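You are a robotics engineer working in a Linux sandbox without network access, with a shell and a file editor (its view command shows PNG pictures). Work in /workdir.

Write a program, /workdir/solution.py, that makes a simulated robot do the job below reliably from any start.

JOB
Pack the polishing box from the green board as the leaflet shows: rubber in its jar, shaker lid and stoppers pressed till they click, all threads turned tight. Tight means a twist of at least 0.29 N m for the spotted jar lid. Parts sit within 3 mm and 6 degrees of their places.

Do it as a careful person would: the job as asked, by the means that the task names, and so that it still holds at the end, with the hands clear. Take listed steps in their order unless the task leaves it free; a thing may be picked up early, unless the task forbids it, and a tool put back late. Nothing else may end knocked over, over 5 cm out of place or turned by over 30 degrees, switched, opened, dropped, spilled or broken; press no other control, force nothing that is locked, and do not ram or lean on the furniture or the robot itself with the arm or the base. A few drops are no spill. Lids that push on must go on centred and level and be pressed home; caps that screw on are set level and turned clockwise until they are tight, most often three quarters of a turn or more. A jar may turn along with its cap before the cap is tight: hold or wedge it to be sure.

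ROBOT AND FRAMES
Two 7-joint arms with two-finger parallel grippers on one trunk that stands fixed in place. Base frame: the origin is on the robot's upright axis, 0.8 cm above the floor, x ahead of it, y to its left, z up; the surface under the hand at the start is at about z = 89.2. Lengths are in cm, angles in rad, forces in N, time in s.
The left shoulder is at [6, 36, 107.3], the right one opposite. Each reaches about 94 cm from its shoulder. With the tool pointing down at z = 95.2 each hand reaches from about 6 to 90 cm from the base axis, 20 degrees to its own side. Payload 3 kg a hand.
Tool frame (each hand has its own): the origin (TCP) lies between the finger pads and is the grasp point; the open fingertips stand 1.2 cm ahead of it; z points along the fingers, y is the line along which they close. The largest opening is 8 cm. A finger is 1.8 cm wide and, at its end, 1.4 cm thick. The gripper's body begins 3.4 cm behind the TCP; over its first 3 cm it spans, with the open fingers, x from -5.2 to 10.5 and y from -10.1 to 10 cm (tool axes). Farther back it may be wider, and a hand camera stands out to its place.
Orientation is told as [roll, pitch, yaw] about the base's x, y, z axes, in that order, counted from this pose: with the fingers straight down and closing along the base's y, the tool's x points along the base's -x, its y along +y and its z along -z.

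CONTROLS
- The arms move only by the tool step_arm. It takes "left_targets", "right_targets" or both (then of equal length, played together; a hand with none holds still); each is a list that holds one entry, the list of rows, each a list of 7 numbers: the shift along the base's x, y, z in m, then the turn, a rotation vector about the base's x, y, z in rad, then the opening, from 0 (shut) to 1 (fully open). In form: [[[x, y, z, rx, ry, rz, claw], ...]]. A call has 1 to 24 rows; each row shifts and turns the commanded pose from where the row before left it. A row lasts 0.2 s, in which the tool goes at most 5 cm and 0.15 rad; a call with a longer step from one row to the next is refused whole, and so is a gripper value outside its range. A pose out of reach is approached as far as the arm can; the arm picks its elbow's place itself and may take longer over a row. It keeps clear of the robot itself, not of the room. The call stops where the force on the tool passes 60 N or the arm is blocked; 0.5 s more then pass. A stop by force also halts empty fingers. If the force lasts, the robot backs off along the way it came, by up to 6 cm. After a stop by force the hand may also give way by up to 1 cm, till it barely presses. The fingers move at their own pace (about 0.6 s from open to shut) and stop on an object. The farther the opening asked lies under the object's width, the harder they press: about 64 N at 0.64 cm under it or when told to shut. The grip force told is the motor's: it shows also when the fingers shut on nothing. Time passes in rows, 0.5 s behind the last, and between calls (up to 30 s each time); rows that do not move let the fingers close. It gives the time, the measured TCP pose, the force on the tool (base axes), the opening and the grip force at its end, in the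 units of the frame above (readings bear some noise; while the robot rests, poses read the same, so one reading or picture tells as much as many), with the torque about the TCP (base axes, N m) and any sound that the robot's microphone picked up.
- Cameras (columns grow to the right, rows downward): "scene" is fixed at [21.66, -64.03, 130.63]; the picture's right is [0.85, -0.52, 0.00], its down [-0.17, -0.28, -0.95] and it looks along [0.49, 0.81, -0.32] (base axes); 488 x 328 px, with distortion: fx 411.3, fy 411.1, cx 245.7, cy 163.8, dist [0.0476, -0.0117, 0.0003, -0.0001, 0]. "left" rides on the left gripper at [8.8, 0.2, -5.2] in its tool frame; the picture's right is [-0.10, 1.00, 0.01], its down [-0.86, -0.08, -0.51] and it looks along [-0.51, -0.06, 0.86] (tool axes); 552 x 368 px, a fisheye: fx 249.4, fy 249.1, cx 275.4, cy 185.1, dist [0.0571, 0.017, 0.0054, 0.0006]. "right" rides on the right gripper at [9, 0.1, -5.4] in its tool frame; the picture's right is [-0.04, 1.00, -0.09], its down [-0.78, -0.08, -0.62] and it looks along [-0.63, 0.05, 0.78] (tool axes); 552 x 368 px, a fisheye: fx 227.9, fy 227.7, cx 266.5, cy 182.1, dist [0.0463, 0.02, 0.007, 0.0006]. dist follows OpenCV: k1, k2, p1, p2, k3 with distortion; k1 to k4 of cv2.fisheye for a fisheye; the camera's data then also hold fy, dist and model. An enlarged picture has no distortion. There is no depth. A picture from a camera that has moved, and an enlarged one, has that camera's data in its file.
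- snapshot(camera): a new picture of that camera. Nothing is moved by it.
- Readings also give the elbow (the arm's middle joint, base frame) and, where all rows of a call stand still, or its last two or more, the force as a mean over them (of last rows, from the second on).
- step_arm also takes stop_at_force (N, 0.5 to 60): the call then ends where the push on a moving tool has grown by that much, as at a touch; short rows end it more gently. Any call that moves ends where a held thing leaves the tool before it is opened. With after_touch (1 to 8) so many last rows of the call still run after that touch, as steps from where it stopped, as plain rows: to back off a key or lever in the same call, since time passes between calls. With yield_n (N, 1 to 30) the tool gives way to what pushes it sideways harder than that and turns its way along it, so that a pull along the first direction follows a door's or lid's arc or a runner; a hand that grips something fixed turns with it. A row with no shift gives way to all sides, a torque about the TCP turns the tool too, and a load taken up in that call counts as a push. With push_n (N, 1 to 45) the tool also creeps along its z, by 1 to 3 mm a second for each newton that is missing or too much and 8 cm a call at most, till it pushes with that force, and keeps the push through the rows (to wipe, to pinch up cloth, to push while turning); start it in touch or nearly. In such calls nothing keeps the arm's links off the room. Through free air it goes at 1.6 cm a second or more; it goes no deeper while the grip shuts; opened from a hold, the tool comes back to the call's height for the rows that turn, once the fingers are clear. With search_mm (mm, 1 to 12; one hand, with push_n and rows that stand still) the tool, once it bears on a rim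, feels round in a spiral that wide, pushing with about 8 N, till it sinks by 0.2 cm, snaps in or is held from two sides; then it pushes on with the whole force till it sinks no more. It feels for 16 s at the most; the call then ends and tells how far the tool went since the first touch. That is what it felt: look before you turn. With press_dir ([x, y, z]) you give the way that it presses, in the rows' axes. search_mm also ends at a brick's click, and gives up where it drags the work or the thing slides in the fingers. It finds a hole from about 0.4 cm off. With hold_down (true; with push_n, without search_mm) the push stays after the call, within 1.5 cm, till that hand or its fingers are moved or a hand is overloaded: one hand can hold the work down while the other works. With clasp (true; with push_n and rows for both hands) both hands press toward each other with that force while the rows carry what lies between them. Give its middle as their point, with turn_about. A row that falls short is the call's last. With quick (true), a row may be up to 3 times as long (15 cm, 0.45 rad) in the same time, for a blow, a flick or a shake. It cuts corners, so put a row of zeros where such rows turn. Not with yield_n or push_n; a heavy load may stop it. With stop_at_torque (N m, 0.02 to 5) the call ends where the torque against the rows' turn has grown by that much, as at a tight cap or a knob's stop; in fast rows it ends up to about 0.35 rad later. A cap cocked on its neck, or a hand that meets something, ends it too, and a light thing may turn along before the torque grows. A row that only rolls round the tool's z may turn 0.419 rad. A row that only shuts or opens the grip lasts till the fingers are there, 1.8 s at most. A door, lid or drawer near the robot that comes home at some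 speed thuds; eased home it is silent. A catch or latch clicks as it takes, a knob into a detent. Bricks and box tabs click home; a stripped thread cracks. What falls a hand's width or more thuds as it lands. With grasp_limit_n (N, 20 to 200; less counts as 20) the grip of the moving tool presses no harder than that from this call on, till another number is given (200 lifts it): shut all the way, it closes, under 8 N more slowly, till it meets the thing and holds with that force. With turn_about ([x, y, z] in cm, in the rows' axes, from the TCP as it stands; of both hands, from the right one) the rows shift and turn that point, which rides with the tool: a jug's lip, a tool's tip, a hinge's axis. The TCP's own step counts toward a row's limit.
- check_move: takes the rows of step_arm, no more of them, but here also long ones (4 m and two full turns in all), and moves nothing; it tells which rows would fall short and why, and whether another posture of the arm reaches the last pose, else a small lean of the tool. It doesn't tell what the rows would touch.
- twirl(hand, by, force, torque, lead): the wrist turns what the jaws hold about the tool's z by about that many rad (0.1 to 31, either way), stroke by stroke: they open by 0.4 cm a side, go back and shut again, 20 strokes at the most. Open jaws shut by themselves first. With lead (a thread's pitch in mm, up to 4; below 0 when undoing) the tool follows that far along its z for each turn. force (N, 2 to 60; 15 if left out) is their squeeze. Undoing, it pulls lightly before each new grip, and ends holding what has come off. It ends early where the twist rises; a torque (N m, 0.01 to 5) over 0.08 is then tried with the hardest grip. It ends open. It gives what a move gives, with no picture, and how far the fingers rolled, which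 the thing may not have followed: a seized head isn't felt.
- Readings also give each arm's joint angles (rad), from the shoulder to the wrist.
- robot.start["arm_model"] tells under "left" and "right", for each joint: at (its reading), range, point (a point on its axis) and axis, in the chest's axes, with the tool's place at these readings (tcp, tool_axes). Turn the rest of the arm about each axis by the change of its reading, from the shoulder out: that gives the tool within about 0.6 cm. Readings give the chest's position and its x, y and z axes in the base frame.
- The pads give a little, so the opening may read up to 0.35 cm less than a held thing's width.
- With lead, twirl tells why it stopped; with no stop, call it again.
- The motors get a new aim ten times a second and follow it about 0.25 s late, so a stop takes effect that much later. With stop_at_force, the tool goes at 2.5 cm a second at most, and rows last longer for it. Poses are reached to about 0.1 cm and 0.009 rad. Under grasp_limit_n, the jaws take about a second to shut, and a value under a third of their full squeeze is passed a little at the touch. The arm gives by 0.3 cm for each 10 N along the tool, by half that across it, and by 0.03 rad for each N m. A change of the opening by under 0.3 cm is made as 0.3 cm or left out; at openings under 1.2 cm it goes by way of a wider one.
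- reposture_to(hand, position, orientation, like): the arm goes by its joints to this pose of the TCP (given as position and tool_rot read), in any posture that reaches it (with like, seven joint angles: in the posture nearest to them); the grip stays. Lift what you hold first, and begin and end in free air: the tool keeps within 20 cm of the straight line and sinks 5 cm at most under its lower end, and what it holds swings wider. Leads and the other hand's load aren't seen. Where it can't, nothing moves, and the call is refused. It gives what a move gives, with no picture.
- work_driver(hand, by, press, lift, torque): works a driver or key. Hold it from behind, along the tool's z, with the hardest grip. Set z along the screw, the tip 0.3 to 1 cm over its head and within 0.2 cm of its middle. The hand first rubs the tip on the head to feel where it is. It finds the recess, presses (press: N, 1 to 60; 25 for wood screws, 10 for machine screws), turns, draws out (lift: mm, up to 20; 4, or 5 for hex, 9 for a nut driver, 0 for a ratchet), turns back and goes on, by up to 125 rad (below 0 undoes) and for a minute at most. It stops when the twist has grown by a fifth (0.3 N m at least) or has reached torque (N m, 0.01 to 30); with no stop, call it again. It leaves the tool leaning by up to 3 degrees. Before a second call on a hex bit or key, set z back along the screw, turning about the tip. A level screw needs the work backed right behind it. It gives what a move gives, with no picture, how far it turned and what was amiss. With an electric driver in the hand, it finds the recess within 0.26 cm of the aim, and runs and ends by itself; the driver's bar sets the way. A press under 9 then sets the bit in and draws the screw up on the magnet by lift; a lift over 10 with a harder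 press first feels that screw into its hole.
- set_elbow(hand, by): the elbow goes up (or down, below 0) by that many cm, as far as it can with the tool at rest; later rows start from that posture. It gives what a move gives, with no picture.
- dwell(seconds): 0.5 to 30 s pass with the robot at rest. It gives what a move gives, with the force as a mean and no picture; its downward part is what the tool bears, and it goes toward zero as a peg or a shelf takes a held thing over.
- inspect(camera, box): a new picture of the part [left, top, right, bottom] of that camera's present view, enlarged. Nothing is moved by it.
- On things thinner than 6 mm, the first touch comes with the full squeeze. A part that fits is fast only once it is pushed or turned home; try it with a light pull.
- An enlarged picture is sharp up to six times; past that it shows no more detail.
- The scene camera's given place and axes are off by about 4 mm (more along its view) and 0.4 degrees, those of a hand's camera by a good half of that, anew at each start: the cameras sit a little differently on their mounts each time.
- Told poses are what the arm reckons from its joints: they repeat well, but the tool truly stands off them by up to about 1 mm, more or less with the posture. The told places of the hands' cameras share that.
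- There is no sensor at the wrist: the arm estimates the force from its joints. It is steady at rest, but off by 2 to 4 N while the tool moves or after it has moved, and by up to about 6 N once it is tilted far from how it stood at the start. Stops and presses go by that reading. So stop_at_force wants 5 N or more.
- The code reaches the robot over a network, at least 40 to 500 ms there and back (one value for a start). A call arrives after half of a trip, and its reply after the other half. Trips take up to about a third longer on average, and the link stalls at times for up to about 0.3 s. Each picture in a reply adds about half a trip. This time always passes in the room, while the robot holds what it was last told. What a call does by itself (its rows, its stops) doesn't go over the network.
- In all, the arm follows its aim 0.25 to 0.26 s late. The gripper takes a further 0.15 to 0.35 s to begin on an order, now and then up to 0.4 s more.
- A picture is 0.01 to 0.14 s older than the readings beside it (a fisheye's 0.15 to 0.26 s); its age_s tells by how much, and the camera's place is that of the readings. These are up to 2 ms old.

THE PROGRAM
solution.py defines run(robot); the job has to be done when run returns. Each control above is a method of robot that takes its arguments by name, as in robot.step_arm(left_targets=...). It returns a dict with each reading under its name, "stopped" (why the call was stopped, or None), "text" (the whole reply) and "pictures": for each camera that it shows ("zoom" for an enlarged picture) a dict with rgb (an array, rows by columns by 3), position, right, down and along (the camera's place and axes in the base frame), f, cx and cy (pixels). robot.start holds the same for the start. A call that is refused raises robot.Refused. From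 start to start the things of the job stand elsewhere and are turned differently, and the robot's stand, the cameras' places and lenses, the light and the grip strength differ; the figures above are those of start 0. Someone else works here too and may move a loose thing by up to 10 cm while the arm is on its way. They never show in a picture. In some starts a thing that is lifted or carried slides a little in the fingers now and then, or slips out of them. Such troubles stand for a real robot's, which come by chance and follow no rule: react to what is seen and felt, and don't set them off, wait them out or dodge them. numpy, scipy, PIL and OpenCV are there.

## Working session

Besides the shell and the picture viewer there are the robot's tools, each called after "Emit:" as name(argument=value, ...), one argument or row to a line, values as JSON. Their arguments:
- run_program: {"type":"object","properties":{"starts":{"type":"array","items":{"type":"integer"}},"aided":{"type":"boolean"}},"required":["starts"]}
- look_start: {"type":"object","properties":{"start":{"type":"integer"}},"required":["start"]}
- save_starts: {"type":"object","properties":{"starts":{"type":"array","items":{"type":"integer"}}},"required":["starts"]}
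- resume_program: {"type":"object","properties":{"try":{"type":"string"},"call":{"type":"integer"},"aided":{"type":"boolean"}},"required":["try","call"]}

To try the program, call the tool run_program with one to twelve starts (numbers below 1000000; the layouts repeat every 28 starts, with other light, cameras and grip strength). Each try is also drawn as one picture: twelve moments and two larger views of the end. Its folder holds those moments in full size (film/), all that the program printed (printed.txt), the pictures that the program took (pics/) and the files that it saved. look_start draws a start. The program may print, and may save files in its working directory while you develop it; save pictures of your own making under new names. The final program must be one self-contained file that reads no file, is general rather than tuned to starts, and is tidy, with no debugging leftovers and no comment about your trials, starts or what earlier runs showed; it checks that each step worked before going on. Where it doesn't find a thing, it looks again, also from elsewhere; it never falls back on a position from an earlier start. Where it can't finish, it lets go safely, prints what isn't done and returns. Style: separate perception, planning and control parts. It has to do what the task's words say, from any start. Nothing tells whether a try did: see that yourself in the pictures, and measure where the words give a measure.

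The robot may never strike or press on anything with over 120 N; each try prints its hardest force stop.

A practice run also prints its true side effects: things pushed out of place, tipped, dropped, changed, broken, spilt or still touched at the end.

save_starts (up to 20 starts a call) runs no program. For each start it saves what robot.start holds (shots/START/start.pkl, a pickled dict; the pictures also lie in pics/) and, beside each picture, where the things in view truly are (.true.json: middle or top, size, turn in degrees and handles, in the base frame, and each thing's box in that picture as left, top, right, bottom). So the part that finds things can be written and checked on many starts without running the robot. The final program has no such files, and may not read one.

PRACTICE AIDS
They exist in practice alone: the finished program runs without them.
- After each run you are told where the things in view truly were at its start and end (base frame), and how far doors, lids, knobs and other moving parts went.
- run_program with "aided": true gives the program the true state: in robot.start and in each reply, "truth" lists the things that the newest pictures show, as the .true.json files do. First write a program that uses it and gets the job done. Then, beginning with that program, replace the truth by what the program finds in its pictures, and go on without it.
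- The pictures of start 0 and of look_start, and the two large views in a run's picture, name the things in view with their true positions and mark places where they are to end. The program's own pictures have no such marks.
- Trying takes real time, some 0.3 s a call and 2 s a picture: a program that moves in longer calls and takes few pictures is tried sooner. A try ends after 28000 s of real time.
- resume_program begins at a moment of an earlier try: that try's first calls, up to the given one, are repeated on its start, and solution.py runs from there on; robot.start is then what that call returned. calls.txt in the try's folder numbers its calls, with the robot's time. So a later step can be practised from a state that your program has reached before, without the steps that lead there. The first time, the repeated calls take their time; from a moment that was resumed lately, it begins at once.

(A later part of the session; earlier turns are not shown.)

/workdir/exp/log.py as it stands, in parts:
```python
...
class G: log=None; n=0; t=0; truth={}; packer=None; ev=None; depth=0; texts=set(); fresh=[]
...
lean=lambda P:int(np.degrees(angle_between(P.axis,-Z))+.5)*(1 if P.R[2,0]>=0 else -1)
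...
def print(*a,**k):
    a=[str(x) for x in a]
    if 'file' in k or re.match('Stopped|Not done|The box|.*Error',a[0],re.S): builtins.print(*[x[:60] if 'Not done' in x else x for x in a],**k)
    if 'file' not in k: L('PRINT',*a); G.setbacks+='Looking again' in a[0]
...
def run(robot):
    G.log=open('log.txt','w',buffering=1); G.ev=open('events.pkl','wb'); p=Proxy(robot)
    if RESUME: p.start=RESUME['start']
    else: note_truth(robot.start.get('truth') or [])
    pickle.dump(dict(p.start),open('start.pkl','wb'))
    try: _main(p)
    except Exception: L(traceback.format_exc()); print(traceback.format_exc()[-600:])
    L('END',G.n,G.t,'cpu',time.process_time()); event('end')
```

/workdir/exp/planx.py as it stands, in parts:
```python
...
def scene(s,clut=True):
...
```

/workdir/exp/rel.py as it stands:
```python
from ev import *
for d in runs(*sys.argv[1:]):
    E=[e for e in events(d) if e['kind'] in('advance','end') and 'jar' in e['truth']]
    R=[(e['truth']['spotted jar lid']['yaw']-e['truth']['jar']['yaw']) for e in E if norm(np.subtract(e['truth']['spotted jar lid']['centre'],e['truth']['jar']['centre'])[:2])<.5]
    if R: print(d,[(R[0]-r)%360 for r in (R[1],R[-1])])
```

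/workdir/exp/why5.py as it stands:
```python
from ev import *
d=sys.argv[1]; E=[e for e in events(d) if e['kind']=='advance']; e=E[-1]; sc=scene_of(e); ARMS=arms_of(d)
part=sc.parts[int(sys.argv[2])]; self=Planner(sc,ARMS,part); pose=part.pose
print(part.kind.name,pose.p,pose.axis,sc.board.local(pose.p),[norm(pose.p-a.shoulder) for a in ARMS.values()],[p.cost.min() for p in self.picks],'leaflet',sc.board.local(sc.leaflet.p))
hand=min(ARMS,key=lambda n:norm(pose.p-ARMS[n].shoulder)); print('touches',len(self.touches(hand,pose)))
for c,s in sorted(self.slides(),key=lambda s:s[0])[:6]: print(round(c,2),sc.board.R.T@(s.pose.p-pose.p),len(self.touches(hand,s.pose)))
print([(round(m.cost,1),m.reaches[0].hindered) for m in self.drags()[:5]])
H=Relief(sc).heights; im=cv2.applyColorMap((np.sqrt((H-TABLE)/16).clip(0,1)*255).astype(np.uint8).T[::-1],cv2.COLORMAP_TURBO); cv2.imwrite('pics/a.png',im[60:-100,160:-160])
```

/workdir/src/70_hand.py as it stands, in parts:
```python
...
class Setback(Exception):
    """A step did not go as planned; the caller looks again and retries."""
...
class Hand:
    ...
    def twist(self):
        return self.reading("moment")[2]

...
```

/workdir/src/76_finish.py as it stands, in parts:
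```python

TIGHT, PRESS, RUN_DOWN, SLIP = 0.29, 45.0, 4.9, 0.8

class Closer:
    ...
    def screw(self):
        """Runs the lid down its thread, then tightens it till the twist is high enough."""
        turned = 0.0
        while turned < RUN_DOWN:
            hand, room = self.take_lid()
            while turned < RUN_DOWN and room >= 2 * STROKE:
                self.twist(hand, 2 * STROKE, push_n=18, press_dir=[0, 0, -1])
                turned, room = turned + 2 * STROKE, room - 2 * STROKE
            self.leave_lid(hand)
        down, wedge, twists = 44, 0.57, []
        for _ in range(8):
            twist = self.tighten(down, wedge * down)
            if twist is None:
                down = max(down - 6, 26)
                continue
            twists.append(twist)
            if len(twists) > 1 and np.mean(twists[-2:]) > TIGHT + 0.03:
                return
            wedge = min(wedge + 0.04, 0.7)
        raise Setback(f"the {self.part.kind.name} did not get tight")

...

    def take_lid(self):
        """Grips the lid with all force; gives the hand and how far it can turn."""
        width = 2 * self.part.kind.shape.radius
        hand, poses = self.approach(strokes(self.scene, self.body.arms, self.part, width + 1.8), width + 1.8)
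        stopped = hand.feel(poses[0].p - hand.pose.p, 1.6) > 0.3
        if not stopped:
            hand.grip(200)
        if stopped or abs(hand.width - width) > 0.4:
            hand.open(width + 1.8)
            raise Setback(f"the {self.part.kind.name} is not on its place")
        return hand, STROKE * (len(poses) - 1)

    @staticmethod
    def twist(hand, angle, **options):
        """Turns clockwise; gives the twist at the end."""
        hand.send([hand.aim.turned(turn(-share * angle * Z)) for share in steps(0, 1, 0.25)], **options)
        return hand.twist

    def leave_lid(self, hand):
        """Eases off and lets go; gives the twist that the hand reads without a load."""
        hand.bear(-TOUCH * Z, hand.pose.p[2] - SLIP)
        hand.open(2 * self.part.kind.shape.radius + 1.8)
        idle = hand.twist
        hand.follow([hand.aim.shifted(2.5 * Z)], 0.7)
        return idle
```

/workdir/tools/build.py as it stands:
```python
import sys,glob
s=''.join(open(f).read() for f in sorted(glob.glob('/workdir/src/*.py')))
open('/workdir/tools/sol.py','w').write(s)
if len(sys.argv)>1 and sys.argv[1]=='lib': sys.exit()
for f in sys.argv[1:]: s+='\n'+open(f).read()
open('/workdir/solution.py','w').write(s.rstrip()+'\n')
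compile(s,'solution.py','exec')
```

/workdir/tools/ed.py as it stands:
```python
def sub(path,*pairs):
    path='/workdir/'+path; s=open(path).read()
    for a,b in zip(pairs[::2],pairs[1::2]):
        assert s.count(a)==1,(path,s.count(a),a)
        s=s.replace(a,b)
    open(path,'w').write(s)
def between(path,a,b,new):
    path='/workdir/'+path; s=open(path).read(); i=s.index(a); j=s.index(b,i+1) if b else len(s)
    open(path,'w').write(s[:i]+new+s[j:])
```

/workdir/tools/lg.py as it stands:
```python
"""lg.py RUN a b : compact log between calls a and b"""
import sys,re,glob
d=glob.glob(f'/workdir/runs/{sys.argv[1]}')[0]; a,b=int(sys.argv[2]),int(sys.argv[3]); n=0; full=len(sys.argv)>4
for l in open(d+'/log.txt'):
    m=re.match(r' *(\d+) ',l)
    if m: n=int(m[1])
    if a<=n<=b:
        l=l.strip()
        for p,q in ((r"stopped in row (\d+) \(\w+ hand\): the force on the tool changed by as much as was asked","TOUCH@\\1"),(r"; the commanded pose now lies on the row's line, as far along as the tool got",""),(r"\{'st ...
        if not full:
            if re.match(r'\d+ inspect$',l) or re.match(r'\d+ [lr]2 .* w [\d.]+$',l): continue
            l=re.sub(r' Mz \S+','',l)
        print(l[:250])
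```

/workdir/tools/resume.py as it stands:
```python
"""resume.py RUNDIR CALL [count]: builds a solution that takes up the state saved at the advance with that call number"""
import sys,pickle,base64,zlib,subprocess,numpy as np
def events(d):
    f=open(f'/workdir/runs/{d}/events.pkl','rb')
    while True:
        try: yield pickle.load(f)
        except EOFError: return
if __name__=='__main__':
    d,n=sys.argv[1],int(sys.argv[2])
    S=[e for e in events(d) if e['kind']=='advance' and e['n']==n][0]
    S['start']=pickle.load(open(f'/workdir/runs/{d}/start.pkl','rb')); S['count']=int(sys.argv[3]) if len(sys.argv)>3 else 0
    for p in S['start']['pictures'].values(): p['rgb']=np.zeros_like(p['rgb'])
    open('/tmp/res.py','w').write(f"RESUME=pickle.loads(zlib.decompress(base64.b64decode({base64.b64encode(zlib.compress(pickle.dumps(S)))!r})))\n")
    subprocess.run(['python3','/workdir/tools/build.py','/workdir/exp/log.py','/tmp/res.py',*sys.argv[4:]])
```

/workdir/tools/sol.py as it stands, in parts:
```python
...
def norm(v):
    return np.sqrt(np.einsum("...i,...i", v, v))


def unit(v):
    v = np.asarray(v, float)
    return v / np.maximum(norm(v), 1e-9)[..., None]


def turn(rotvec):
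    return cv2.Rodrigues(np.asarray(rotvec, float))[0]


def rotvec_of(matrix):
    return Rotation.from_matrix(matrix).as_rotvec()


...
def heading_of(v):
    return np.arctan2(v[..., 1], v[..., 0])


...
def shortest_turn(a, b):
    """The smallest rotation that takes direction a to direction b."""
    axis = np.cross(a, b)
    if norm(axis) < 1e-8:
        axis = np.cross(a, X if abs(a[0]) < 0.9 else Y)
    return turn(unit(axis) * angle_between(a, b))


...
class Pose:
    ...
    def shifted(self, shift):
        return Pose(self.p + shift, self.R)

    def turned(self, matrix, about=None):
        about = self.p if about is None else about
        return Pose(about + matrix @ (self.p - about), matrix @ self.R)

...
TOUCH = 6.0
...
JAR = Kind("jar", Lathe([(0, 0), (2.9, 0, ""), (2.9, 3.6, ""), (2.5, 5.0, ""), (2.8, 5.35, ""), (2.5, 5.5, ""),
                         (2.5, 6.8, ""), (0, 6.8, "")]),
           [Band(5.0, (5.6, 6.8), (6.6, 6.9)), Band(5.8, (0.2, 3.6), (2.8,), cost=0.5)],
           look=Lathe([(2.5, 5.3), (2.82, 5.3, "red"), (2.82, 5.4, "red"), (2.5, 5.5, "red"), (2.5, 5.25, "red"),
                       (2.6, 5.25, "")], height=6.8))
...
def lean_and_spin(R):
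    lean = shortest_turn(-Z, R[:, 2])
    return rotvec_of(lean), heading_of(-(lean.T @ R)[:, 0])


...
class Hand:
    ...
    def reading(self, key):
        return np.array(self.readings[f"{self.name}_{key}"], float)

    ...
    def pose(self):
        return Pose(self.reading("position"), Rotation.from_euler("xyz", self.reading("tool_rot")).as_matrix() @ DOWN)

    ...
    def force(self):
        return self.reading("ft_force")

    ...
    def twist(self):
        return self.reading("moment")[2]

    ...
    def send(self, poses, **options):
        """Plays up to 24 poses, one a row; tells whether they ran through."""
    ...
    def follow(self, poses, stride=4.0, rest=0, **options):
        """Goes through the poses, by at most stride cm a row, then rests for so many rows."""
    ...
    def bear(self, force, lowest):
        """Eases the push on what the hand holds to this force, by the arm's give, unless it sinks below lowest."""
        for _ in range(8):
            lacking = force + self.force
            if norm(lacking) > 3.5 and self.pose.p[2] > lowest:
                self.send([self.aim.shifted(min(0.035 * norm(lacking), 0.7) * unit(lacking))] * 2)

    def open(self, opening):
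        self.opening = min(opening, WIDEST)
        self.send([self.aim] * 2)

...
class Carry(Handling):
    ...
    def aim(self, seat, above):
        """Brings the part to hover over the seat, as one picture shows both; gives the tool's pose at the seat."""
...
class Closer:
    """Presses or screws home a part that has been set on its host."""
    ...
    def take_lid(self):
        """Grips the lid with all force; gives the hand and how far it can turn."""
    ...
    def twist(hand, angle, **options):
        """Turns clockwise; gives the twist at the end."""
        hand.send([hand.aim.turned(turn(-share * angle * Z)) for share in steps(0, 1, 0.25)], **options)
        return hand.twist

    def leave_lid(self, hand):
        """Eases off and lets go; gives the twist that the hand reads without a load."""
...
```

Emit:
run_program(
  starts=[15,16,1,9,10,11],
  aided=true,
)

```text
start 15: the program ran to its end; ended at 552 s after 275 calls; force stops 0; side effects: none; picture: runs/025_start15/film.png
truly, at the start (base frame, cm): stone polish bottle middle [75.5, -6.1, 95.9], turned 136.0 degrees; stone spirit bottle middle [74.6, -13.3, 95.9], turned 16.0 degrees; stone oil bottle middle [70.1, -3.3, 95.9], turned -142.0 degrees; small rubber jar middle [90.2, 33.9, 94.4], turned 12.0 degrees; small polishing rubber middle [77.6, 42.5, 93.7], turned -58.0 degrees; pumice shaker middle [71.2, 32.7, 93.2], turned -123.0 degrees; short polish brush middle [72.7, 41.0, 97.3], turned -58.0 degrees; shellac stick middle [66.1, -4.8, 91.6], turned 134.0 degrees; small cork block middle [66.8, -18.4, 91.1], turned 12.0 degrees; cork stopper middle [57.0, -12.5, 90.9], turned 78.0 degrees; cork stopper middle [58.8, 6.4, 92.1], turned 67.0 degrees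; cork stopper middle [54.5, -1.0, 90.9], turned -177.0 degrees; spotted jar lid middle [82.5, 35.1, 91.7], turned -86.0 degrees; shaker lid middle [98.7, 38.6, 90.3], turned -6.0 degrees; fitted polishing box middle [74.1, 14.1, 93.5], turned -106.0 degrees
truly, at the end (base frame, cm): stone polish bottle middle [75.7, -6.1, 95.9], turned 136.0 degrees; stone spirit bottle middle [74.8, -13.3, 95.9], turned 16.0 degrees; stone oil bottle middle [70.2, -3.3, 95.9], turned -142.0 degrees; small rubber jar middle [72.7, 22.0, 96.6], turned 10.0 degrees; small polishing rubber middle [72.5, 22.0, 96.3], turned -171.0 degrees; pumice shaker middle [70.4, 15.5, 95.8], turned -149.0 degrees; short polish brush middle [62.8, 42.1, 90.5], turned 178.0 degrees; shellac stick middle [66.2, -4.8, 91.6], turned 110.0 degrees; small cork block middle [66.8, -18.4, 91.1], turned 12.0 degrees; cork stopper middle [57.0, -12.5, 90.9], turned 78.0 degrees; cork stopper middle [59.0, 6.3, 92.1], turned 67.0 degrees; cork stopper middle [54.5, -1.0, 90.9], turned -177.0 degrees; spotted jar lid middle [72.7, 22.0, 99.6], turned 173.0 degrees; shaker lid middle [98.7, 38.6, 90.3], turned -6.0 degrees
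Stopped: no way was found to fetch the shaker lid.
Not done: shaker lid, shellac stick, cork block, polish bott

start 16: the program ran to its end; ended at 1500 s after 798 calls; force stops 0; side effects: none; picture: runs/025_start16/film.png
truly, at the start (base frame, cm): stone polish bottle middle [58.1, -37.0, 97.0], turned -39.0 degrees; stone spirit bottle middle [52.5, -45.5, 97.0], turned -152.0 degrees; stone oil bottle middle [49.9, -41.4, 97.0], turned 37.0 degrees; small rubber jar middle [76.6, -9.1, 95.5], turned 63.0 degrees; small polishing rubber middle [71.1, 13.0, 93.6], turned 19.0 degrees; pumice shaker middle [68.2, 2.3, 94.3], turned -122.0 degrees; short polish brush middle [66.7, 7.1, 98.4], turned 30.0 degrees; shellac stick middle [50.2, -32.9, 92.7], turned 95.0 degrees; small cork block middle [40.4, -39.4, 94.3], turned 147.0 degrees; cork stopper middle [38.8, -30.0, 92.0], turned 91.0 degrees; cork stopper middle [44.5, -32.0, 93.6], turned 82.0 degrees; cork stopper middle [41.5, -21.6, 92.0], turned -78.0 degrees; spotted jar lid middle [90.5, -1.3, 91.6], turned 101.0 degrees; shaker lid middle [76.1, 3.4, 92.6], turned -128.0 degrees; fitted polishing box middle [61.8, -19.4, 94.6], turned -120.0 degrees; polish dish middle [84.2, 23.0, 92.6], turned -125.0 degrees
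truly, at the end (base frame, cm): stone polish bottle middle [69.6, -17.4, 98.2], turned -21.0 degrees; stone spirit bottle middle [66.0, -23.6, 98.2], turned -123.0 degrees; stone oil bottle middle [62.4, -29.3, 98.2], turned 55.0 degrees; small rubber jar middle [62.3, -13.7, 97.7], turned -80.0 degrees; small polishing rubber middle [62.3, -13.7, 97.4], turned -17.0 degrees; pumice shaker middle [58.3, -19.3, 96.9], turned -153.0 degrees; short polish brush middle [60.7, -33.0, 99.5], turned -1.0 degrees; shellac stick middle [57.0, -30.7, 96.7], turned -31.0 degrees; small cork block middle [54.4, -25.7, 96.7], turned -122.0 degrees; cork stopper middle [66.0, -23.6, 103.2], turned 131.0 degrees; cork stopper middle [69.6, -17.4, 103.2], turned 90.0 degrees; cork stopper middle [62.4, -29.3, 103.2], turned 122.0 degrees; spotted jar lid middle [62.3, -13.7, 100.7], turned -150.0 degrees; shaker lid middle [58.3, -19.3, 98.9], turned -59.0 degrees
The box is packed.

start 1: the program ran to its end; ended at 1242 s after 689 calls; force stops 0; side effects: none; picture: runs/025_start1/film.png
truly, at the start (base frame, cm): stone polish bottle middle [54.2, -23.7, 95.1], turned -66.0 degrees; stone spirit bottle middle [62.1, -23.9, 95.1], turned -31.0 degrees; stone oil bottle middle [59.6, -19.3, 95.1], turned -46.0 degrees; small rubber jar middle [76.5, 12.2, 93.6], turned -164.0 degrees; small polishing rubber middle [72.3, 33.1, 91.8], turned -25.0 degrees; pumice shaker middle [66.9, 16.4, 92.4], turned 35.0 degrees; short polish brush middle [65.6, 26.1, 96.5], turned -139.0 degrees; shellac stick middle [51.5, -14.6, 90.9], turned 103.0 degrees; small cork block middle [43.1, -3.9, 90.3], turned 96.0 degrees; cork stopper middle [42.0, -21.6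, 91.3], turned 85.0 degrees; cork stopper middle [43.7, -30.1, 90.1], turned 109.0 degrees; cork stopper middle [57.3, -34.7, 90.1], turned 176.0 degrees; spotted jar lid middle [80.9, 24.8, 90.5], turned -180.0 degrees; shaker lid middle [88.0, 17.6, 89.6], turned 28.0 degrees; fitted polishing box middle [63.4, -0.8, 92.7], turned -114.0 degrees; baize work board middle [63.6, -0.8, 90.9], turned -114.0 degrees
truly, at the end (base frame, cm): stone polish bottle middle [70.7, 4.6, 96.3], turned -88.0 degrees; stone spirit bottle middle [67.8, -2.3, 96.3], turned 25.0 degrees; stone oil bottle middle [65.2, -8.4, 96.3], turned -46.0 degrees; small rubber jar middle [62.8, 7.3, 95.8], turned 80.0 degrees; small polishing rubber middle [63.0, 7.3, 95.6], turned -115.0 degrees; pumice shaker middle [59.8, 1.0, 95.0], turned -179.0 degrees; short polish brush middle [63.8, -12.1, 97.6], turned 91.0 degrees; shellac stick middle [59.9, -10.4, 94.8], turned 156.0 degrees; small cork block middle [56.6, -5.7, 94.8], turned -113.0 degrees; cork stopper middle [70.7, 4.6, 101.4], turned 120.0 degrees; cork stopper middle [67.8, -2.3, 101.4], turned 153.0 degrees; cork stopper middle [65.2, -8.4, 101.4], turned 56.0 degrees; spotted jar lid middle [62.8, 7.3, 98.9], turned -98.0 degrees; shaker lid middle [59.8, 1.0, 97.1], turned -106.0 degrees
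The box is packed.

start 9: the program ran to its end; ended at 1377 s after 695 calls; force stops 0; side effects: none; picture: runs/025_start9/film.png
truly, at the start (base frame, cm): stone polish bottle middle [59.2, -39.1, 97.1], turned 117.0 degrees; stone spirit bottle middle [53.8, -48.7, 97.1], turned 54.0 degrees; stone oil bottle middle [50.5, -37.7, 97.1], turned 102.0 degrees; small rubber jar middle [73.2, -6.2, 95.6], turned 44.0 degrees; small polishing rubber middle [69.1, 4.3, 94.9], turned -60.0 degrees; pumice shaker middle [59.3, 0.4, 94.4], turned -100.0 degrees; short polish brush middle [62.4, 6.2, 98.5], turned -94.0 degrees; shellac stick middle [45.4, -33.5, 92.8], turned 129.0 degrees; small cork block middle [43.2, -47.7, 94.0], turned 29.0 degrees; cork stopper middle [36.4, -23.7, 92.1], turned 136.0 degrees; cork stopper middle [32.2, -29.6, 92.1], turned 124.0 degrees; cork stopper middle [32.7, -39.5, 93.3], turned -95.0 degrees; spotted jar lid middle [77.1, 2.6, 92.7], turned 45.0 degrees; shaker lid middle [88.4, -0.7, 91.5], turned 11.0 degrees; checked polishing rubber middle [83.0, 10.2, 93.2]; fitted polishing box middle [57.4, -20.3, 94.7], turned -120.0 degrees
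truly, at the end (base frame, cm): stone polish bottle middle [65.5, -16.1, 98.3], turned 147.0 degrees; stone spirit bottle middle [61.8, -22.5, 98.3], turned 85.0 degrees; stone oil bottle middle [58.4, -28.3, 98.3], turned 112.0 degrees; small rubber jar middle [58.2, -12.6, 97.8], turned -145.0 degrees; small polishing rubber middle [58.1, -12.4, 97.5], turned 65.0 degrees; pumice shaker middle [54.2, -18.3, 97.0], turned 161.0 degrees; short polish brush middle [56.8, -32.0, 99.6], turned -124.0 degrees; shellac stick middle [53.1, -29.8, 96.8], turned 151.0 degrees; small cork block middle [50.4, -24.7, 96.8], turned 60.0 degrees; cork stopper middle [58.4, -28.3, 103.3], turned 6.0 degrees; cork stopper middle [61.8, -22.5, 103.3], turned 100.0 degrees; cork stopper middle [65.5, -16.1, 103.3], turned -56.0 degrees; spotted jar lid middle [58.2, -12.6, 100.8], turned -37.0 degrees; shaker lid middle [54.2, -18.3, 99.0], turned 70.0 degrees
The box is packed.

start 10: the program ran to its end; ended at 1122 s after 547 calls; force stops 0; side effects: none; picture: runs/025_start10/film.png
truly, at the start (base frame, cm): stone polish bottle middle [73.9, 4.2, 95.8], turned 6.0 degrees; stone spirit bottle middle [55.1, 11.3, 95.8], turned -161.0 degrees; stone oil bottle middle [69.0, -2.0, 95.8], turned 105.0 degrees; small rubber jar middle [77.4, 40.0, 94.3], turned 122.0 degrees; small polishing rubber middle [70.3, 38.3, 93.7], turned -109.0 degrees; pumice shaker middle [89.2, 46.6, 91.9], turned -68.0 degrees; short polish brush middle [62.3, 46.1, 97.1], turned -102.0 degrees; shellac stick middle [63.3, 3.3, 91.6], turned 57.0 degrees; small cork block middle [71.8, -11.7, 91.0], turned -11.0 degrees; cork stopper middle [54.6, 3.1, 92.0],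 turned -164.0 degrees; cork stopper middle [75.5, -2.4, 92.0], turned -171.0 degrees; cork stopper middle [58.4, -4.3, 92.0], turned -177.0 degrees; spotted jar lid middle [72.5, 54.2, 90.4], turned 95.0 degrees; shaker lid middle [82.8, 50.9, 91.0], turned 154.0 degrees; fitted polishing box middle [69.1, 22.3, 93.4], turned -97.0 degrees; baize work board middle [69.3, 22.3, 91.6], turned -97.0 degrees
truly, at the end (base frame, cm): stone polish bottle middle [74.5, 29.4, 97.0], turned 29.0 degrees; stone spirit bottle middle [73.7, 22.2, 97.0], turned -158.0 degrees; stone oil bottle middle [72.8, 15.5, 97.0], turned 109.0 degrees; small rubber jar middle [66.5, 29.9, 96.5], turned 33.0 degrees; small polishing rubber middle [66.2, 30.0, 96.3], turned 104.0 degrees; pumice shaker middle [65.2, 23.1, 95.7], turned -25.0 degrees; short polish brush middle [72.9, 11.6, 98.3], turned 172.0 degrees; shellac stick middle [68.4, 12.1, 95.5], turned 82.0 degrees; small cork block middle [64.0, 15.7, 95.5], turned -97.0 degrees; cork stopper middle [73.6, 22.2, 102.0], turned 149.0 degrees; cork stopper middle [74.5, 29.4, 102.0], turned 102.0 degrees; cork stopper middle [72.8, 15.5, 102.0], turned 73.0 degrees; spotted jar lid middle [66.5, 29.9, 99.6], turned 126.0 degrees; shaker lid middle [65.2, 23.1, 97.7], turned -179.0 degrees
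The box is packed.

start 11: the program ran to its end; ended at 939 s after 537 calls; force stops 0; side effects: none; picture: runs/025_start11/film.png
truly, at the start (base frame, cm): stone polish bottle middle [65.7, -13.9, 95.3], turned 13.0 degrees; stone spirit bottle middle [63.6, -22.1, 95.3], turned 136.0 degrees; stone oil bottle middle [59.5, -10.0, 95.3], turned -89.0 degrees; small rubber jar middle [73.6, 19.5, 93.8], turned -64.0 degrees; small polishing rubber middle [65.0, 40.2, 92.0], turned 96.0 degrees; pumice shaker middle [77.6, 31.0, 92.6], turned -85.0 degrees; short polish brush middle [58.5, 32.1, 96.7], turned 52.0 degrees; shellac stick middle [55.6, -11.6, 91.1], turned 144.0 degrees; small cork block middle [56.1, -18.4, 92.6], turned -160.0 degrees; cork stopper middle [43.5, -19.1, 91.5], turned 120.0 degrees; cork stopper middle [42.9, -5.2, 90.3], turned 82.0 degrees; cork stopper middle [48.2, -19.1, 91.5], turned 19.0 degrees; spotted jar lid middle [58.4, 26.7, 91.1], turned -172.0 degrees; shaker lid middle [83.6, 36.7, 89.8], turned -27.0 degrees; fitted polishing box middle [61.3, 5.3, 92.9], turned -103.0 degrees; leaflet middle [86.3, -0.5, 102.5], turned -103.0 degrees
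truly, at the end (base frame, cm): stone polish bottle middle [67.6, 11.8, 96.5], turned -76.0 degrees; stone spirit bottle middle [65.9, 4.5, 96.5], turned 153.0 degrees; stone oil bottle middle [64.4, -1.9, 96.5], turned -82.0 degrees; small rubber jar middle [59.5, 13.0, 96.0], turned 173.0 degrees; small polishing rubber middle [59.5, 13.1, 95.8], turned 2.0 degrees; pumice shaker middle [57.5, 6.3, 95.2], turned -148.0 degrees; short polish brush middle [63.9, -5.9, 97.8], turned -38.0 degrees; shellac stick middle [59.6, -4.9, 95.0], turned 167.0 degrees; small cork block middle [55.6, -0.9, 95.0], turned -103.0 degrees; cork stopper middle [65.9, 4.5, 101.5], turned 147.0 degrees; cork stopper middle [64.4, -1.9, 101.5], turned -53.0 degrees; cork stopper middle [67.6, 11.8, 101.5], turned 46.0 degrees; spotted jar lid middle [59.5, 13.0, 99.1], turned -146.0 degrees; shaker lid middle [57.5, 6.3, 97.2], turned -50.0 degrees
The box is packed.
```

```bash
cd /workdir && ./py tools/sm.py 025; ./py exp/rel.py 025
```

```text
== 025_start1
 doubt rubber;. | . | 103 lid l[5,23] g60 0.28 0.38 | . | . | 237 polish r[7,8] rest | 271 stick l[38,-53] !shellac stick has shifted. | 278 oil r[0,0] rest | 308 stick l[0,0,45,-45] rest !shellac stick has shifted. | 313 stick r[15,15,45,-45] rest !shellac stick has shifted. | 320 stick r[-35,53] !shellac stick was missed. | 342 stick r[15,15,45,-45] rest | . | 391 block l[-23,68,0,0] rest | 427 block l[0,0]? | . | . | . | . | 551 stopper r[45,-23,30,-60] rest | . | 612 stopper r[45,-23,-23,68] rest | . | 667 brush l[8,8] !The box is packed. | END 689 1241.9 cpu 125.6492196
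== 025_start10
 doubt shaker;. | . | 99 lid l[0,0] g66 0.32 0.41 | . | . | 229 oil r[0,0] rest | 261 polish l[0,0] rest | 286 stick l[0,0,-23,68] rest !shellac stick is not where it was. | . | 324 block r[-22,68,0,0] rest | 353 block l[0,0]? | . | . | . | . | . | . | 525 brush l[8,8] !The box is packed. | END 547 1122.0 cpu 101.2273741
== 025_start11
52 jar l[8,8]s | . | 99 lid l[15,15] g37 0.63 0.86 | . | . | 228 block l[15,15] rest | 258 spirit r[7,8] rest | 287 stick r[43,-45]s | 320 block l[0,0]? | . | . | . | 418 stopper l[0,0]? | . | . | 513 brush l[8,8] !The box is packed. | END 537 938.8 cpu 86.060032922
== 025_start15
 doubt polish bottle; doubt stopper;. | . | 111 lid l[0,0] g30 0.39 0.58 | . | 219 brush l[-45,45] rest !Stopped: no way was found to fetch shaker lid. !Not done: shaker lid, shellac stick, cork block, polis | END 275 551.9 cpu 98.184104914
== 025_start16
 doubt stopper;137 jar r[0,0] !jar is not where it was. | . | . | 201 lid r[34,34] rest LEANT LEANT | 229 lid r[37,37]s g64 0.27 0.27 0.3 0.26 0.18 !spotted jar lid is not on its place. 0.31 0.34 | . | . | 530 stick r[2,0,45,-45] rest | . | . | . | . | . | . | . | 716 stopper l[-23,45,45,-45] rest | . | 774 brush r[0,0] !The box is packed. | END 798 1499.4 cpu 161.1849335
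== 025_start9
 doubt stopper; doubt stopper;. | . | 111 lid l[8,23] g52 0.25 0.32 0.32 0.33 | . | 260 lid l[-30,-30] !shaker lid was missed. | . | 316 spirit r[8,8] rest | 348 oil r[8,8] rest | 382 stick r[7,8,45,-45] rest | . | . | . | . | . | . | 532 stopper l[-30,38,-23,68] rest | . | 616 stopper l[45,-23,23,-68] rest | . | 675 brush r[0,0] !The box is packed. | END 695 1377.2 cpu 126.6209386
025_start1 [270.0, 270.0]
025_start10 [270.0, 270.0]
025_start11 [270.0, 270.0]
025_start15 [269.0, 269.0]
025_start16 [270.0, 270.0]
025_start9 [270.0, 270.0]
```

```bash
cd /workdir && ./py tools/lg.py 025_start16 201 212 | cut -c1-330; grep -h "leant on" runs/025_start16/log.txt | sed 's/.*w [0-9.]* //' | cut -c1-400; ./py tools/lg.py 025_start16 270 385 full | sed 's/spotted jar //; s/rubber@[^ ]* y[-0-9]* t[0-9]*//; s/fitted polishing //; s/ w [0-9.]*//' | grep "r5\|tighten\|box\|board" | cut -c1-200
```

```text
< shows_down True [0.87,0.37]
< confirm rubber: [61.97,-11.27,97.35] tilt 0 err [-0.03,0.13,-0.05] tt 0
> advance =========== [rubber] call 201 t 429 cpu 91
> advance =========== [spotted jar lid] call 201 t 429 cpu 91
202 l24 [42.34,40.71,120.15] [0.02,-0.02,-0.43] F [-2,-1,2] w 4.9
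203 l6 [38.09,51.93,122.21] [0,-0.01,0.01] F [-3,-1,0] w 4.9
> run spotted jar lid: [90.42,-1.41,91.61] tilt 0 err [-0.08,-0.11,0.01] tt 0 right leans [34,34] w DRAG at None cost 3.4 to [88.42,-4.88,91.61] rest
205 r24 [77.46,-13.25,109.83] [-0.41,0.2,2.07] F [-1,-2,-2] w 0
206 r9 [87.56,-2.56,109.35] [-0.32,0.52,2.64] F [0,-3,-2] w 0   SW-33 ez118 q[0.2,1,0.6,0.7,-0.8,1,-2.1]
208 r10 [88.91,-1.86,94.74] [-0.32,0.52,2.64] F [0,-2,-3] w 0   SW-31 ez112 q[0.2,1.2,0.5,0.7,-0.8,0.8,-2]
210 r2 [88.97,-1.65,94.75] [-0.32,0.52,2.64] F [0,-3,-3] w 0   SW-33 ez111 q[0.2,1.2,0.5,0.7,-0.8,0.8,-2]
211 r2 [89.01,-1.51,94.74] [-0.32,0.51,2.64] F [0,-3,-3] w 0   SW-33 ez111 q[0.2,1.2,0.5,0.7,-0.8,0.8,-2]
212 r8 [89.02,-1.53,94.09] [-0.32,0.51,2.64] F [0,-3,0] w 0 sf TOUCH@7 SW-34 ez110 q[0.2,1.3,0.5,0.7,-0.8,0.8,-2]
{'push_n': np.float64(8.4)} the right forearm leant on something, up to 15 N jar@[61.6, -12.0, 97.7] y164.0 t0 rubber@[61.6, -12.2, 97.4] y-130.0 t0 spotted jar lid@[89.4, -2.5, 93.4] y106.0 t47 SW-26 ez117 q[0.1, 1.0, 0.5, 1.1, -0.9, 0.6, -1.9]
 the right forearm leant on something, up to 15 N spotted jar lid@[90.2, -2.8, 91.6] y97.0 t0 SW-25 ez117 q[0.1, 1.0, 0.4, 1.1, -0.9, 0.6, -1.9]
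270 r5 [61.78,-11.93,101.78] [0.01,-0.01,-1.31] F [1,-2,19] Mz -0.02 {push_n: 18}
290 r5 [61.53,-12.3,101.96] [-0.02,0.03,-2.82] F [-5,22,44] Mz 0.15
291 r5 [61.59,-12.24,101.95] [-0.03,0.03,-3.06] F [-4,24,42] Mz 0.29
292 r5 [61.58,-12.26,101.97] [-0.04,0.02,2.97] F [-4,24,42] Mz 0.21   jar@[61.8,-12.2,97.7] y98 t2 lid@[61.8,-12.3,100.8] y33 t2
295 r2 [61.55,-12.16,101.98] [-0.01,0.02,2.95] F [0,5,15] Mz -0.08   box@[61.5,-20.2,94.6] y-119 t0
< tighten 0.27 [44,25] rel 296
313 r5 [61.79,-12.31,102.06] [-0.02,0.03,-2.82] F [-4,23,43] Mz 0.15   lid@[61.8,-12.3,100.8] y19 t1
314 r5 [61.8,-12.35,102.07] [-0.02,0.02,-3.07] F [-2,23,42] Mz 0.17   spirit bottle@[52.5,-45.7,97] y-152 t0
315 r5 [61.78,-12.36,102.06] [-0.02,0.02,2.97] F [-4,21,42] Mz 0.41
< tighten 0.27 [44,27] rel 295
336 r5 [61.77,-12.38,102.08] [-0.02,0.03,-2.82] F [-2,26,43] Mz 0.11
337 r5 [61.77,-12.47,102.06] [-0.03,0.03,-3.07] F [-3,24,44] Mz 0.26   polish bottle@[58.2,-37.2,97] y-39 t0 jar@[61.8,-12.4,97.7] y26 t1 shellac stick@[50.2,-33.1,92.7] y-51 t90 baize work board@[62,
338 r5 [61.82,-12.46,102.06] [-0.04,0.02,2.97] F [-1,27,44] Mz 0.23    shaker@[68.3,2.1,94.3] y-122 t0
340 r2 [61.79,-12.38,102.04] [-0.02,0.02,2.95] F [0,12,26] Mz -0.01   box@[61.6,-20.4,94.6] y-119 t0
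< tighten 0.3 [44,29] rel 290
359 r5 [61.95,-12.43,101.99] [-0.03,0.03,-2.83] F [0,27,42] Mz 0.17
360 r5 [61.94,-12.46,101.99] [-0.03,0.03,-3.06] F [-1,24,42] Mz 0.2   
361 r5 [61.97,-12.56,102.01] [-0.04,0.02,2.96] F [-2,25,42] Mz 0.03   lid@[61.8,-12.5,100.7] y-93 t1
< tighten 0.26 [44,30] rel 290
381 r2 [61.95,-13.01,102.07] [-0.01,0.03,-2.58] F [-3,21,43] Mz -0.18   jar@[61.9,-13,97.7] y-24 t0  lid@[61.9,-13,100.7] y-94 t0 box@[61.6,-21,94.6] y-119 t0
384 r5 [62,-13.1,102.08] [-0.02,0.03,-2.81] F [-2,29,40] Mz 0.18
385 r5 [62.27,-13.66,102.09] [-0.02,0.03,-3.07] F [6,19,40] Mz 0.05   oil bottle@[49.9,-41.8,97] y37 t0 jar@[62.2,-13.6,97.7] y-52 t1  cork block@[40.5,-39.8,94.3] y147 t0 stopper1@[44.5,-32.4,93.6] y
```

```bash
cd /workdir && cat > exp/screwz.py <<'EOF'
def _screwy(self):
    out=open('screw.txt','w',buffering=1)
    rel=lambda:int(G.truth['spotted jar lid']['yaw']-G.truth['jar']['yaw'])
    r0=rel(); ref=[None]
    def st(hand,t,w=X):
        lid=G.truth['spotted jar lid']; d=hand.pose.p-ref[0].p; M=hand.reading('moment')
        print(f"{t}: {(r0-rel()+20)%360-20}d T{-M@hand.pose.axis:.2f} M{-M@np.cross(Z,w):.1f} F{-hand.force@w:.0f},{hand.force@np.cross(Z,w):.0f},{hand.force[2]:.0f} t{lid.get('tilt',0)}/{abs(lean(hand.pose))} d{d@w:.1f},{d[2]:.1f}",end=' | ',file=out)
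    t=0
    while t<5:
        hand, room = self.take_lid(); ref[0]=hand.pose
        while t<5 and room>=.5: self.twist(hand,.5,push_n=18,press_dir=[0,0,-1]); t+=.5; room-=.5
        st(hand,'run'); self.leave_lid(hand); print(file=out)
    for down,side,MM in ((30,10,1.0),(30,10,1.5),(40,18,1.3)):
        hand,room=self.take_lid(); ref[0]=hand.pose
        w=turn(-.2*Z)@hand.pose.R[:,1]; w=unit(w*[1,1,0])*np.sign(w@(self.scene.box.p-self.part.pose.p))
        st(hand,f'D{down} S{side} dir{np.degrees(heading_of(self.scene.box.R.T@w)):.0f}',w)
        hand.bear(side*w-down*Z,0); st(hand,'side',w)
        for i in range(12):
            m=-hand.reading('moment')@np.cross(Z,w)
            if m>MM: break
            hand.send([hand.aim.turned(turn(.025*np.cross(Z,w)),hand.aim.p-6*Z+2*w)]*2); hand.bear(side*w-down*Z,0)
            if i%2: st(hand,'roll',w)
        st(hand,'rolled',w)
        for i in range(3):
            hand.send([hand.aim.turned(turn(s*.17*hand.pose.axis)) for s in (.33,.66,1)]); st(hand,'tw',w)
        for i in range(3):
            hand.send([hand.aim.turned(turn(rotvec_of(shortest_turn(hand.aim.axis,-Z))/(3-i)),hand.aim.p-6*Z+2*w)]*2); hand.bear(-20*Z,0)
        hand.bear(-6*Z,0); st(hand,f'off',w)
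        hand.open(hand.width+1.8); st(hand,'open',w); hand.follow([hand.aim.shifted(2*Z)],.7)
        print('jar',G.truth['jar']['centre'],file=out)
    raise KeyError
Closer.screw=_screwy
EOF
grep "advance.*jar lid" runs/025_start16/log.txt runs/025_start15/log.txt runs/025_start9/log.txt
```

```text
runs/025_start16/log.txt:> advance =========== ['spotted jar lid'] call 201 t 429 cpu 91
runs/025_start16/log.txt:> advance =========== ['spotted jar lid'] call 229 t 496 cpu 109
runs/025_start16/log.txt:> advance =========== ['spotted jar lid'] call 254 t 539 cpu 115
runs/025_start16/log.txt:> advance =========== ['spotted jar lid'] call 411 t 778 cpu 119
runs/025_start15/log.txt:> advance =========== ['spotted jar lid'] call 111 t 229 cpu 45
runs/025_start15/log.txt:> advance =========== ['spotted jar lid'] call 133 t 267 cpu 48
runs/025_start9/log.txt:> advance =========== ['spotted jar lid'] call 111 t 238 cpu 41
runs/025_start9/log.txt:> advance =========== ['spotted jar lid'] call 129 t 275 cpu 44
```

```bash
cd /workdir && sed -i 's/print(traceback.format_exc()\[-600:\])/print(traceback.format_exc()[-200:])/' exp/log.py && ./py tools/resume.py 025_start16 254 1 exp/screwz.py
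```

```text
(no output)
```

Emit:
resume_program(
  try="025_start16",
  call=254,
  aided=true,
)

```text
start 16: the program ran to its end; ended at 740 s after 145 calls; force stops 0; side effects: the hand isn't clear of pb lid; picture: runs/026_start16/film.png
truly, at the start (base frame, cm): stone polish bottle middle [58.1, -37.0, 97.0], turned -39.0 degrees; stone spirit bottle middle [52.5, -45.5, 97.0], turned -152.0 degrees; stone oil bottle middle [49.9, -41.4, 97.0], turned 37.0 degrees; small rubber jar middle [76.6, -9.1, 95.5], turned 63.0 degrees; small polishing rubber middle [71.1, 13.0, 93.6], turned 19.0 degrees; pumice shaker middle [68.2, 2.3, 94.3], turned -122.0 degrees; short polish brush middle [66.7, 7.1, 98.4], turned 30.0 degrees; shellac stick middle [50.2, -32.9, 92.7], turned 95.0 degrees; small cork block middle [40.4, -39.4, 94.3], turned 147.0 degrees; cork stopper middle [38.8, -30.0, 92.0], turned 91.0 degrees; cork stopper middle [44.5, -32.0, 93.6], turned 82.0 degrees; cork stopper middle [41.5, -21.6, 92.0], turned -78.0 degrees; spotted jar lid middle [90.5, -1.3, 91.6], turned 101.0 degrees; shaker lid middle [76.1, 3.4, 92.6], turned -128.0 degrees; fitted polishing box middle [61.8, -19.4, 94.6], turned -120.0 degrees; polish dish middle [84.2, 23.0, 92.6], turned -125.0 degrees
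truly, at the end (base frame, cm): stone polish bottle middle [58.2, -37.3, 97.0], turned -39.0 degrees; stone spirit bottle middle [52.6, -45.9, 97.0], turned -152.0 degrees; stone oil bottle middle [50.0, -41.7, 97.0], turned 36.0 degrees; small rubber jar middle [61.8, -12.3, 97.7], turned 72.0 degrees; small polishing rubber middle [61.8, -12.5, 97.4], turned 133.0 degrees; pumice shaker middle [68.4, 2.0, 94.3], turned -122.0 degrees; short polish brush middle [66.8, 6.8, 98.4], turned 30.0 degrees; shellac stick middle [50.3, -33.2, 92.7], turned 12.0 degrees; small cork block middle [40.5, -39.7, 94.3], turned 147.0 degrees; cork stopper middle [38.8, -30.0, 92.0], turned 91.0 degrees; cork stopper middle [44.6, -32.3, 93.6], turned 82.0 degrees; cork stopper middle [41.5, -21.6, 92.0], turned -78.0 degrees; spotted jar lid middle [61.8, -12.3, 100.7], turned 2.0 degrees; shaker lid middle [76.2, 3.1, 92.6], turned -128.0 degrees; fitted polishing box middle [61.7, -20.5, 94.6], turned -119.0 degrees; baize work board middle [62.1, -19.8, 92.8], turned -120.0 degrees
    getattr(Closer(self.body, self.scene, part), step.finish)()
    ~~~~~~~~~~~~~~~~~~~~~~~~~~~~~~~~~~~~~~~~~~~~~~~~~~~~~~~~~^^
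  File "solution.py", line 2666, in _screwy
    raise KeyError
KeyError
```

```bash
cd /workdir && cat runs/026*/screw.txt
```

```text
run: 244d T0.06 M-0.1 F1,-2,19 t0/0 d0.2,-0.3 | 
D30 S10 dir49: 244d T0.11 M-0.2 F0,-0,1 t0/0 d0.0,0.0 | side: 244d T0.05 M-0.3 F9,-2,28 t0/1 d0.1,0.0 | roll: 244d T0.05 M-0.3 F9,-2,28 t3/3 d0.5,0.1 | roll: 245d T-0.04 M-0.4 F10,-0,30 t6/6 d0.7,0.1 | roll: 245d T0.00 M-0.5 F10,0,28 t9/9 d1.0,0.2 | roll: 245d T-0.21 M-0.1 F12,-0,28 t12/12 d1.3,0.2 | roll: 245d T-0.23 M0.4 F12,0,28 t13/14 d1.5,0.2 | roll: 245d T-0.19 M0.6 F12,0,28 t14/16 d1.6,0.2 | rolled: 245d T-0.19 M0.6 F12,0,28 t14/16 d1.6,0.2 | tw: 254d T-0.03 M0.7 F12,-3,28 t14/16 d1.6,0.2 | tw: 264d T0.29 M0.7 F12,-2,29 t14/16 d1.6,0.1 | tw: 271d T1.00 M0.6 F11,0,27 t14/16 d1.6,0.1 | off: 270d T-0.11 M-0.4 F-0,1,8 t2/1 d-0.0,-0.1 | open: 270d T-0.12 M-0.1 F-1,-0,-0 t0/1 d0.0,-0.1 | jar [61.7, -12.1, 97.7]
D30 S10 dir49: 270d T-0.11 M-0.1 F-1,0,3 t0/0 d0.0,0.0 | side: 270d T-0.02 M-0.3 F8,0,29 t0/1 d0.3,-0.0 | roll: 270d T-0.09 M-0.3 F11,-2,28 t3/3 d0.5,0.0 | roll: 270d T0.02 M-0.5 F12,-2,28 t6/6 d0.8,0.1 | roll: 270d T-0.01 M-0.6 F12,-2,28 t9/9 d1.1,0.2 | roll: 270d T0.06 M-0.5 F11,0,27 t11/12 d1.4,0.2 | roll: 271d T0.20 M0.2 F12,3,29 t13/13 d1.5,0.2 | roll: 271d T0.27 M0.4 F12,1,28 t14/16 d1.7,0.1 | rolled: 271d T0.27 M0.4 F12,1,28 t14/16 d1.7,0.1 | tw: 270d T1.48 M0.4 F11,3,30 t12/16 d1.6,0.1 | tw: 270d T0.79 M-0.0 F16,-0,26 t11/17 d1.3,-0.1 | tw: 270d T0.65 M-0.1 F14,1,27 t12/17 d1.4,-0.0 | off: 270d T-0.23 M-0.6 F0,2,8 t5/1 d-0.3,-0.2 | open: 270d T-0.22 M-0.2 F-1,-1,-2 t0/1 d-0.3,-0.2 | jar [61.8, -12.1, 97.7]
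D40 S18 dir49: 270d T-0.06 M-0.5 F-2,-0,-1 t1/0 d0.0,0.0 | side: 270d T-0.23 M-0.8 F17,0,39 t0/2 d0.5,-0.0 | roll: 270d T-0.28 M-0.6 F19,2,39 t2/4 d0.7,-0.0 | roll: 270d T-0.28 M-0.6 F20,1,38 t5/7 d1.0,0.1 | roll: 270d T-0.33 M-0.9 F18,0,40 t8/10 d1.3,0.1 | roll: 270d T-0.36 M-0.8 F20,-1,40 t11/13 d1.6,0.2 | roll: 270d T-0.38 M-0.1 F19,1,40 t13/14 d1.8,0.1 | roll: 269d T-0.52 M0.3 F19,-1,40 t13/17 d1.9,0.0 | rolled: 269d T-0.52 M0.3 F19,-1,40 t13/17 d1.9,0.0 | tw: 269d T1.20 M0.0 F15,1,40 t13/17 d1.9,0.0 | tw: 270d T0.91 M-0.2 F18,-4,38 t12/18 d1.7,-0.1 | tw: 269d T0.80 M0.1 F21,3,35 t11/17 d1.6,-0.1 | off: 270d T-0.14 M-0.5 F1,0,8 t6/1 d-0.1,-0.2 | open: 270d T-0.19 M-0.2 F-0,-1,-2 t0/1 d-0.1,-0.2 | jar [61.8, -12.3, 97.7]
```

```bash
cd /workdir && grep -c heard runs/026*/log.txt; cat > /tmp/e1.py <<'EOF'
from ed import *
between('src/76_finish.py','        down, wedge, twists = 44','    def take_lid(self):','''        twists = [0.0]
        for wedge in 2 * [(44, 25, 0)] + [(28, 10, 0.3), (20, 8, 0.3), (28, 10, 0.33)]:
            twists.append(self.tighten(*wedge))
            if twists[-1] > 1.6 * TIGHT or np.mean(twists[-2:]) > 1.2 * TIGHT:
                return
        raise Setback(f"the {self.part.kind.name} did not get tight")

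    def tighten(self, down, aside, tilt):
        """Turns on while these forces and this tilt wedge the jar in its pocket; gives the twist felt on the lid.

        The push aside goes along the jaws, so that a pad bears it, and toward the middle of the box.
        """
        hand, room = self.take_lid()
        before, lowest, stroke = hand.twist, hand.pose.p[2] - SLIP, min(0.2, room / 3)
        way = turn(-1.5 * stroke * Z) @ hand.pose.R[:, 1]
        way *= np.sign(way @ (self.scene.box.p - hand.pose.p))
        for force in (-down * Z, aside * way - down * Z):
            hand.bear(force, lowest)
        self.jam(hand, force, tilt, lowest)
        twists = [self.twist(hand, stroke) for _ in range(3) if hand.pose.p[2] > lowest]
        held = hand.pose.p[2] > lowest
        after = self.leave_lid(hand)
        return np.mean(twists) - (before + after) / 2 if held else 0.0

    def jam(self, hand, force, tilt, lowest):
        """Tilts the jar the way of the force till it binds in its pocket, by this angle at most."""
        axis, moments = unit(np.cross(Z, force)), []
        while len(moments) < tilt / ROCK and hand.pose.p[2] > lowest:
            self.rock(hand, ROCK * axis)
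            hand.bear(force, lowest)
            moments.append(-hand.reading("moment") @ axis)
            if len(moments) > 4 and moments[-1] > np.median(moments) + 0.55:
                return

    def rock(self, hand, rotvec):
        """Tilts the jar by its lid, about its foot."""
        hand.send([hand.aim.turned(turn(rotvec), hand.aim.p - 0.8 * JAR.shape.height * Z)] * 2)

''')
sub('src/76_finish.py','TIGHT, PRESS, RUN_DOWN, SLIP = 0.29, 45.0, 4.9, 0.8','TIGHT, PRESS = 0.29, 45.0\nRUN_DOWN, ROCK, SLIP = 4.9, 0.025, 0.8',
'turn(-share * angle * Z)','turn(share * angle * hand.pose.axis)',
'''        hand.bear(-TOUCH * Z, hand.pose.p[2] - SLIP)
''','''        lowest, lean = hand.pose.p[2] - SLIP, lean_and_spin(hand.pose.R)[0]
        count = int(norm(lean) / (3 * ROCK))
        for _ in range(count):
            self.rock(hand, -lean / count)
            hand.bear(-18 * Z, lowest)
        hand.bear(-TOUCH * Z, lowest)
''','"""Eases off and lets go;','"""Rights the jar, eases off and lets go;',
'    def rock(self, hand, rotvec):','    @staticmethod\n    def rock(hand, rotvec):')
sub('src/70_hand.py','return self.reading("moment")[2]','return -self.reading("moment") @ self.pose.axis')
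EOF
./py /tmp/e1.py; ./py tools/build.py exp/log.py; ./py exp/why5.py 025_start15 8;  ./py tools/lg.py 025_start15 240 275 | grep -v "^[0-9]* [lr][0-9]" | cut -c1-260
```

```text
0
shaker lid [98.6  38.55 90.35] [-0. -0.  1.] [-30.44  16.49  -0.66] [np.float64(94.17284171616747), np.float64(120.08696298028084)] [np.float64(21.151023690654508), np.float64(48.77249306872096)] leaflet [-0.12 23.48 12.36]
touches 6
2.65 [-1.42 -5.83  0.  ] 400
[]
< locate brush: [62.75,42.49,90.67] tilt 90 err [-0.05,0.39,0.17] tt 87
> advance =========== [shaker lid] call 246 t 474 cpu 68
> locate shaker lid: [98.6,38.55,90.35] tilt 0 err [-0.1,-0.05,0.05] tt 0
< locate shaker lid: [98.61,38.58,90.36] tilt 0 err [-0.09,-0.02,0.06] tt 0
> locate shaker lid: [98.61,38.58,90.36] tilt 0 err [-0.09,-0.02,0.06] tt 0
< locate shaker lid: [98.61,38.56,90.35] tilt 0 err [-0.09,-0.04,0.05] tt 0
> locate shaker lid: [98.61,38.56,90.35] tilt 0 err [-0.09,-0.04,0.05] tt 0
< locate shaker lid: [98.63,38.56,90.32] tilt 0 err [-0.07,-0.04,0.02] tt 0
! advance no way was found to fetch the shaker lid
PRINT Stopped: no way was found to fetch the shaker lid.
PRINT Not done: shaker lid,shellac stick,cork block,polis
END 275 551.9 cpu 98.184104914
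```

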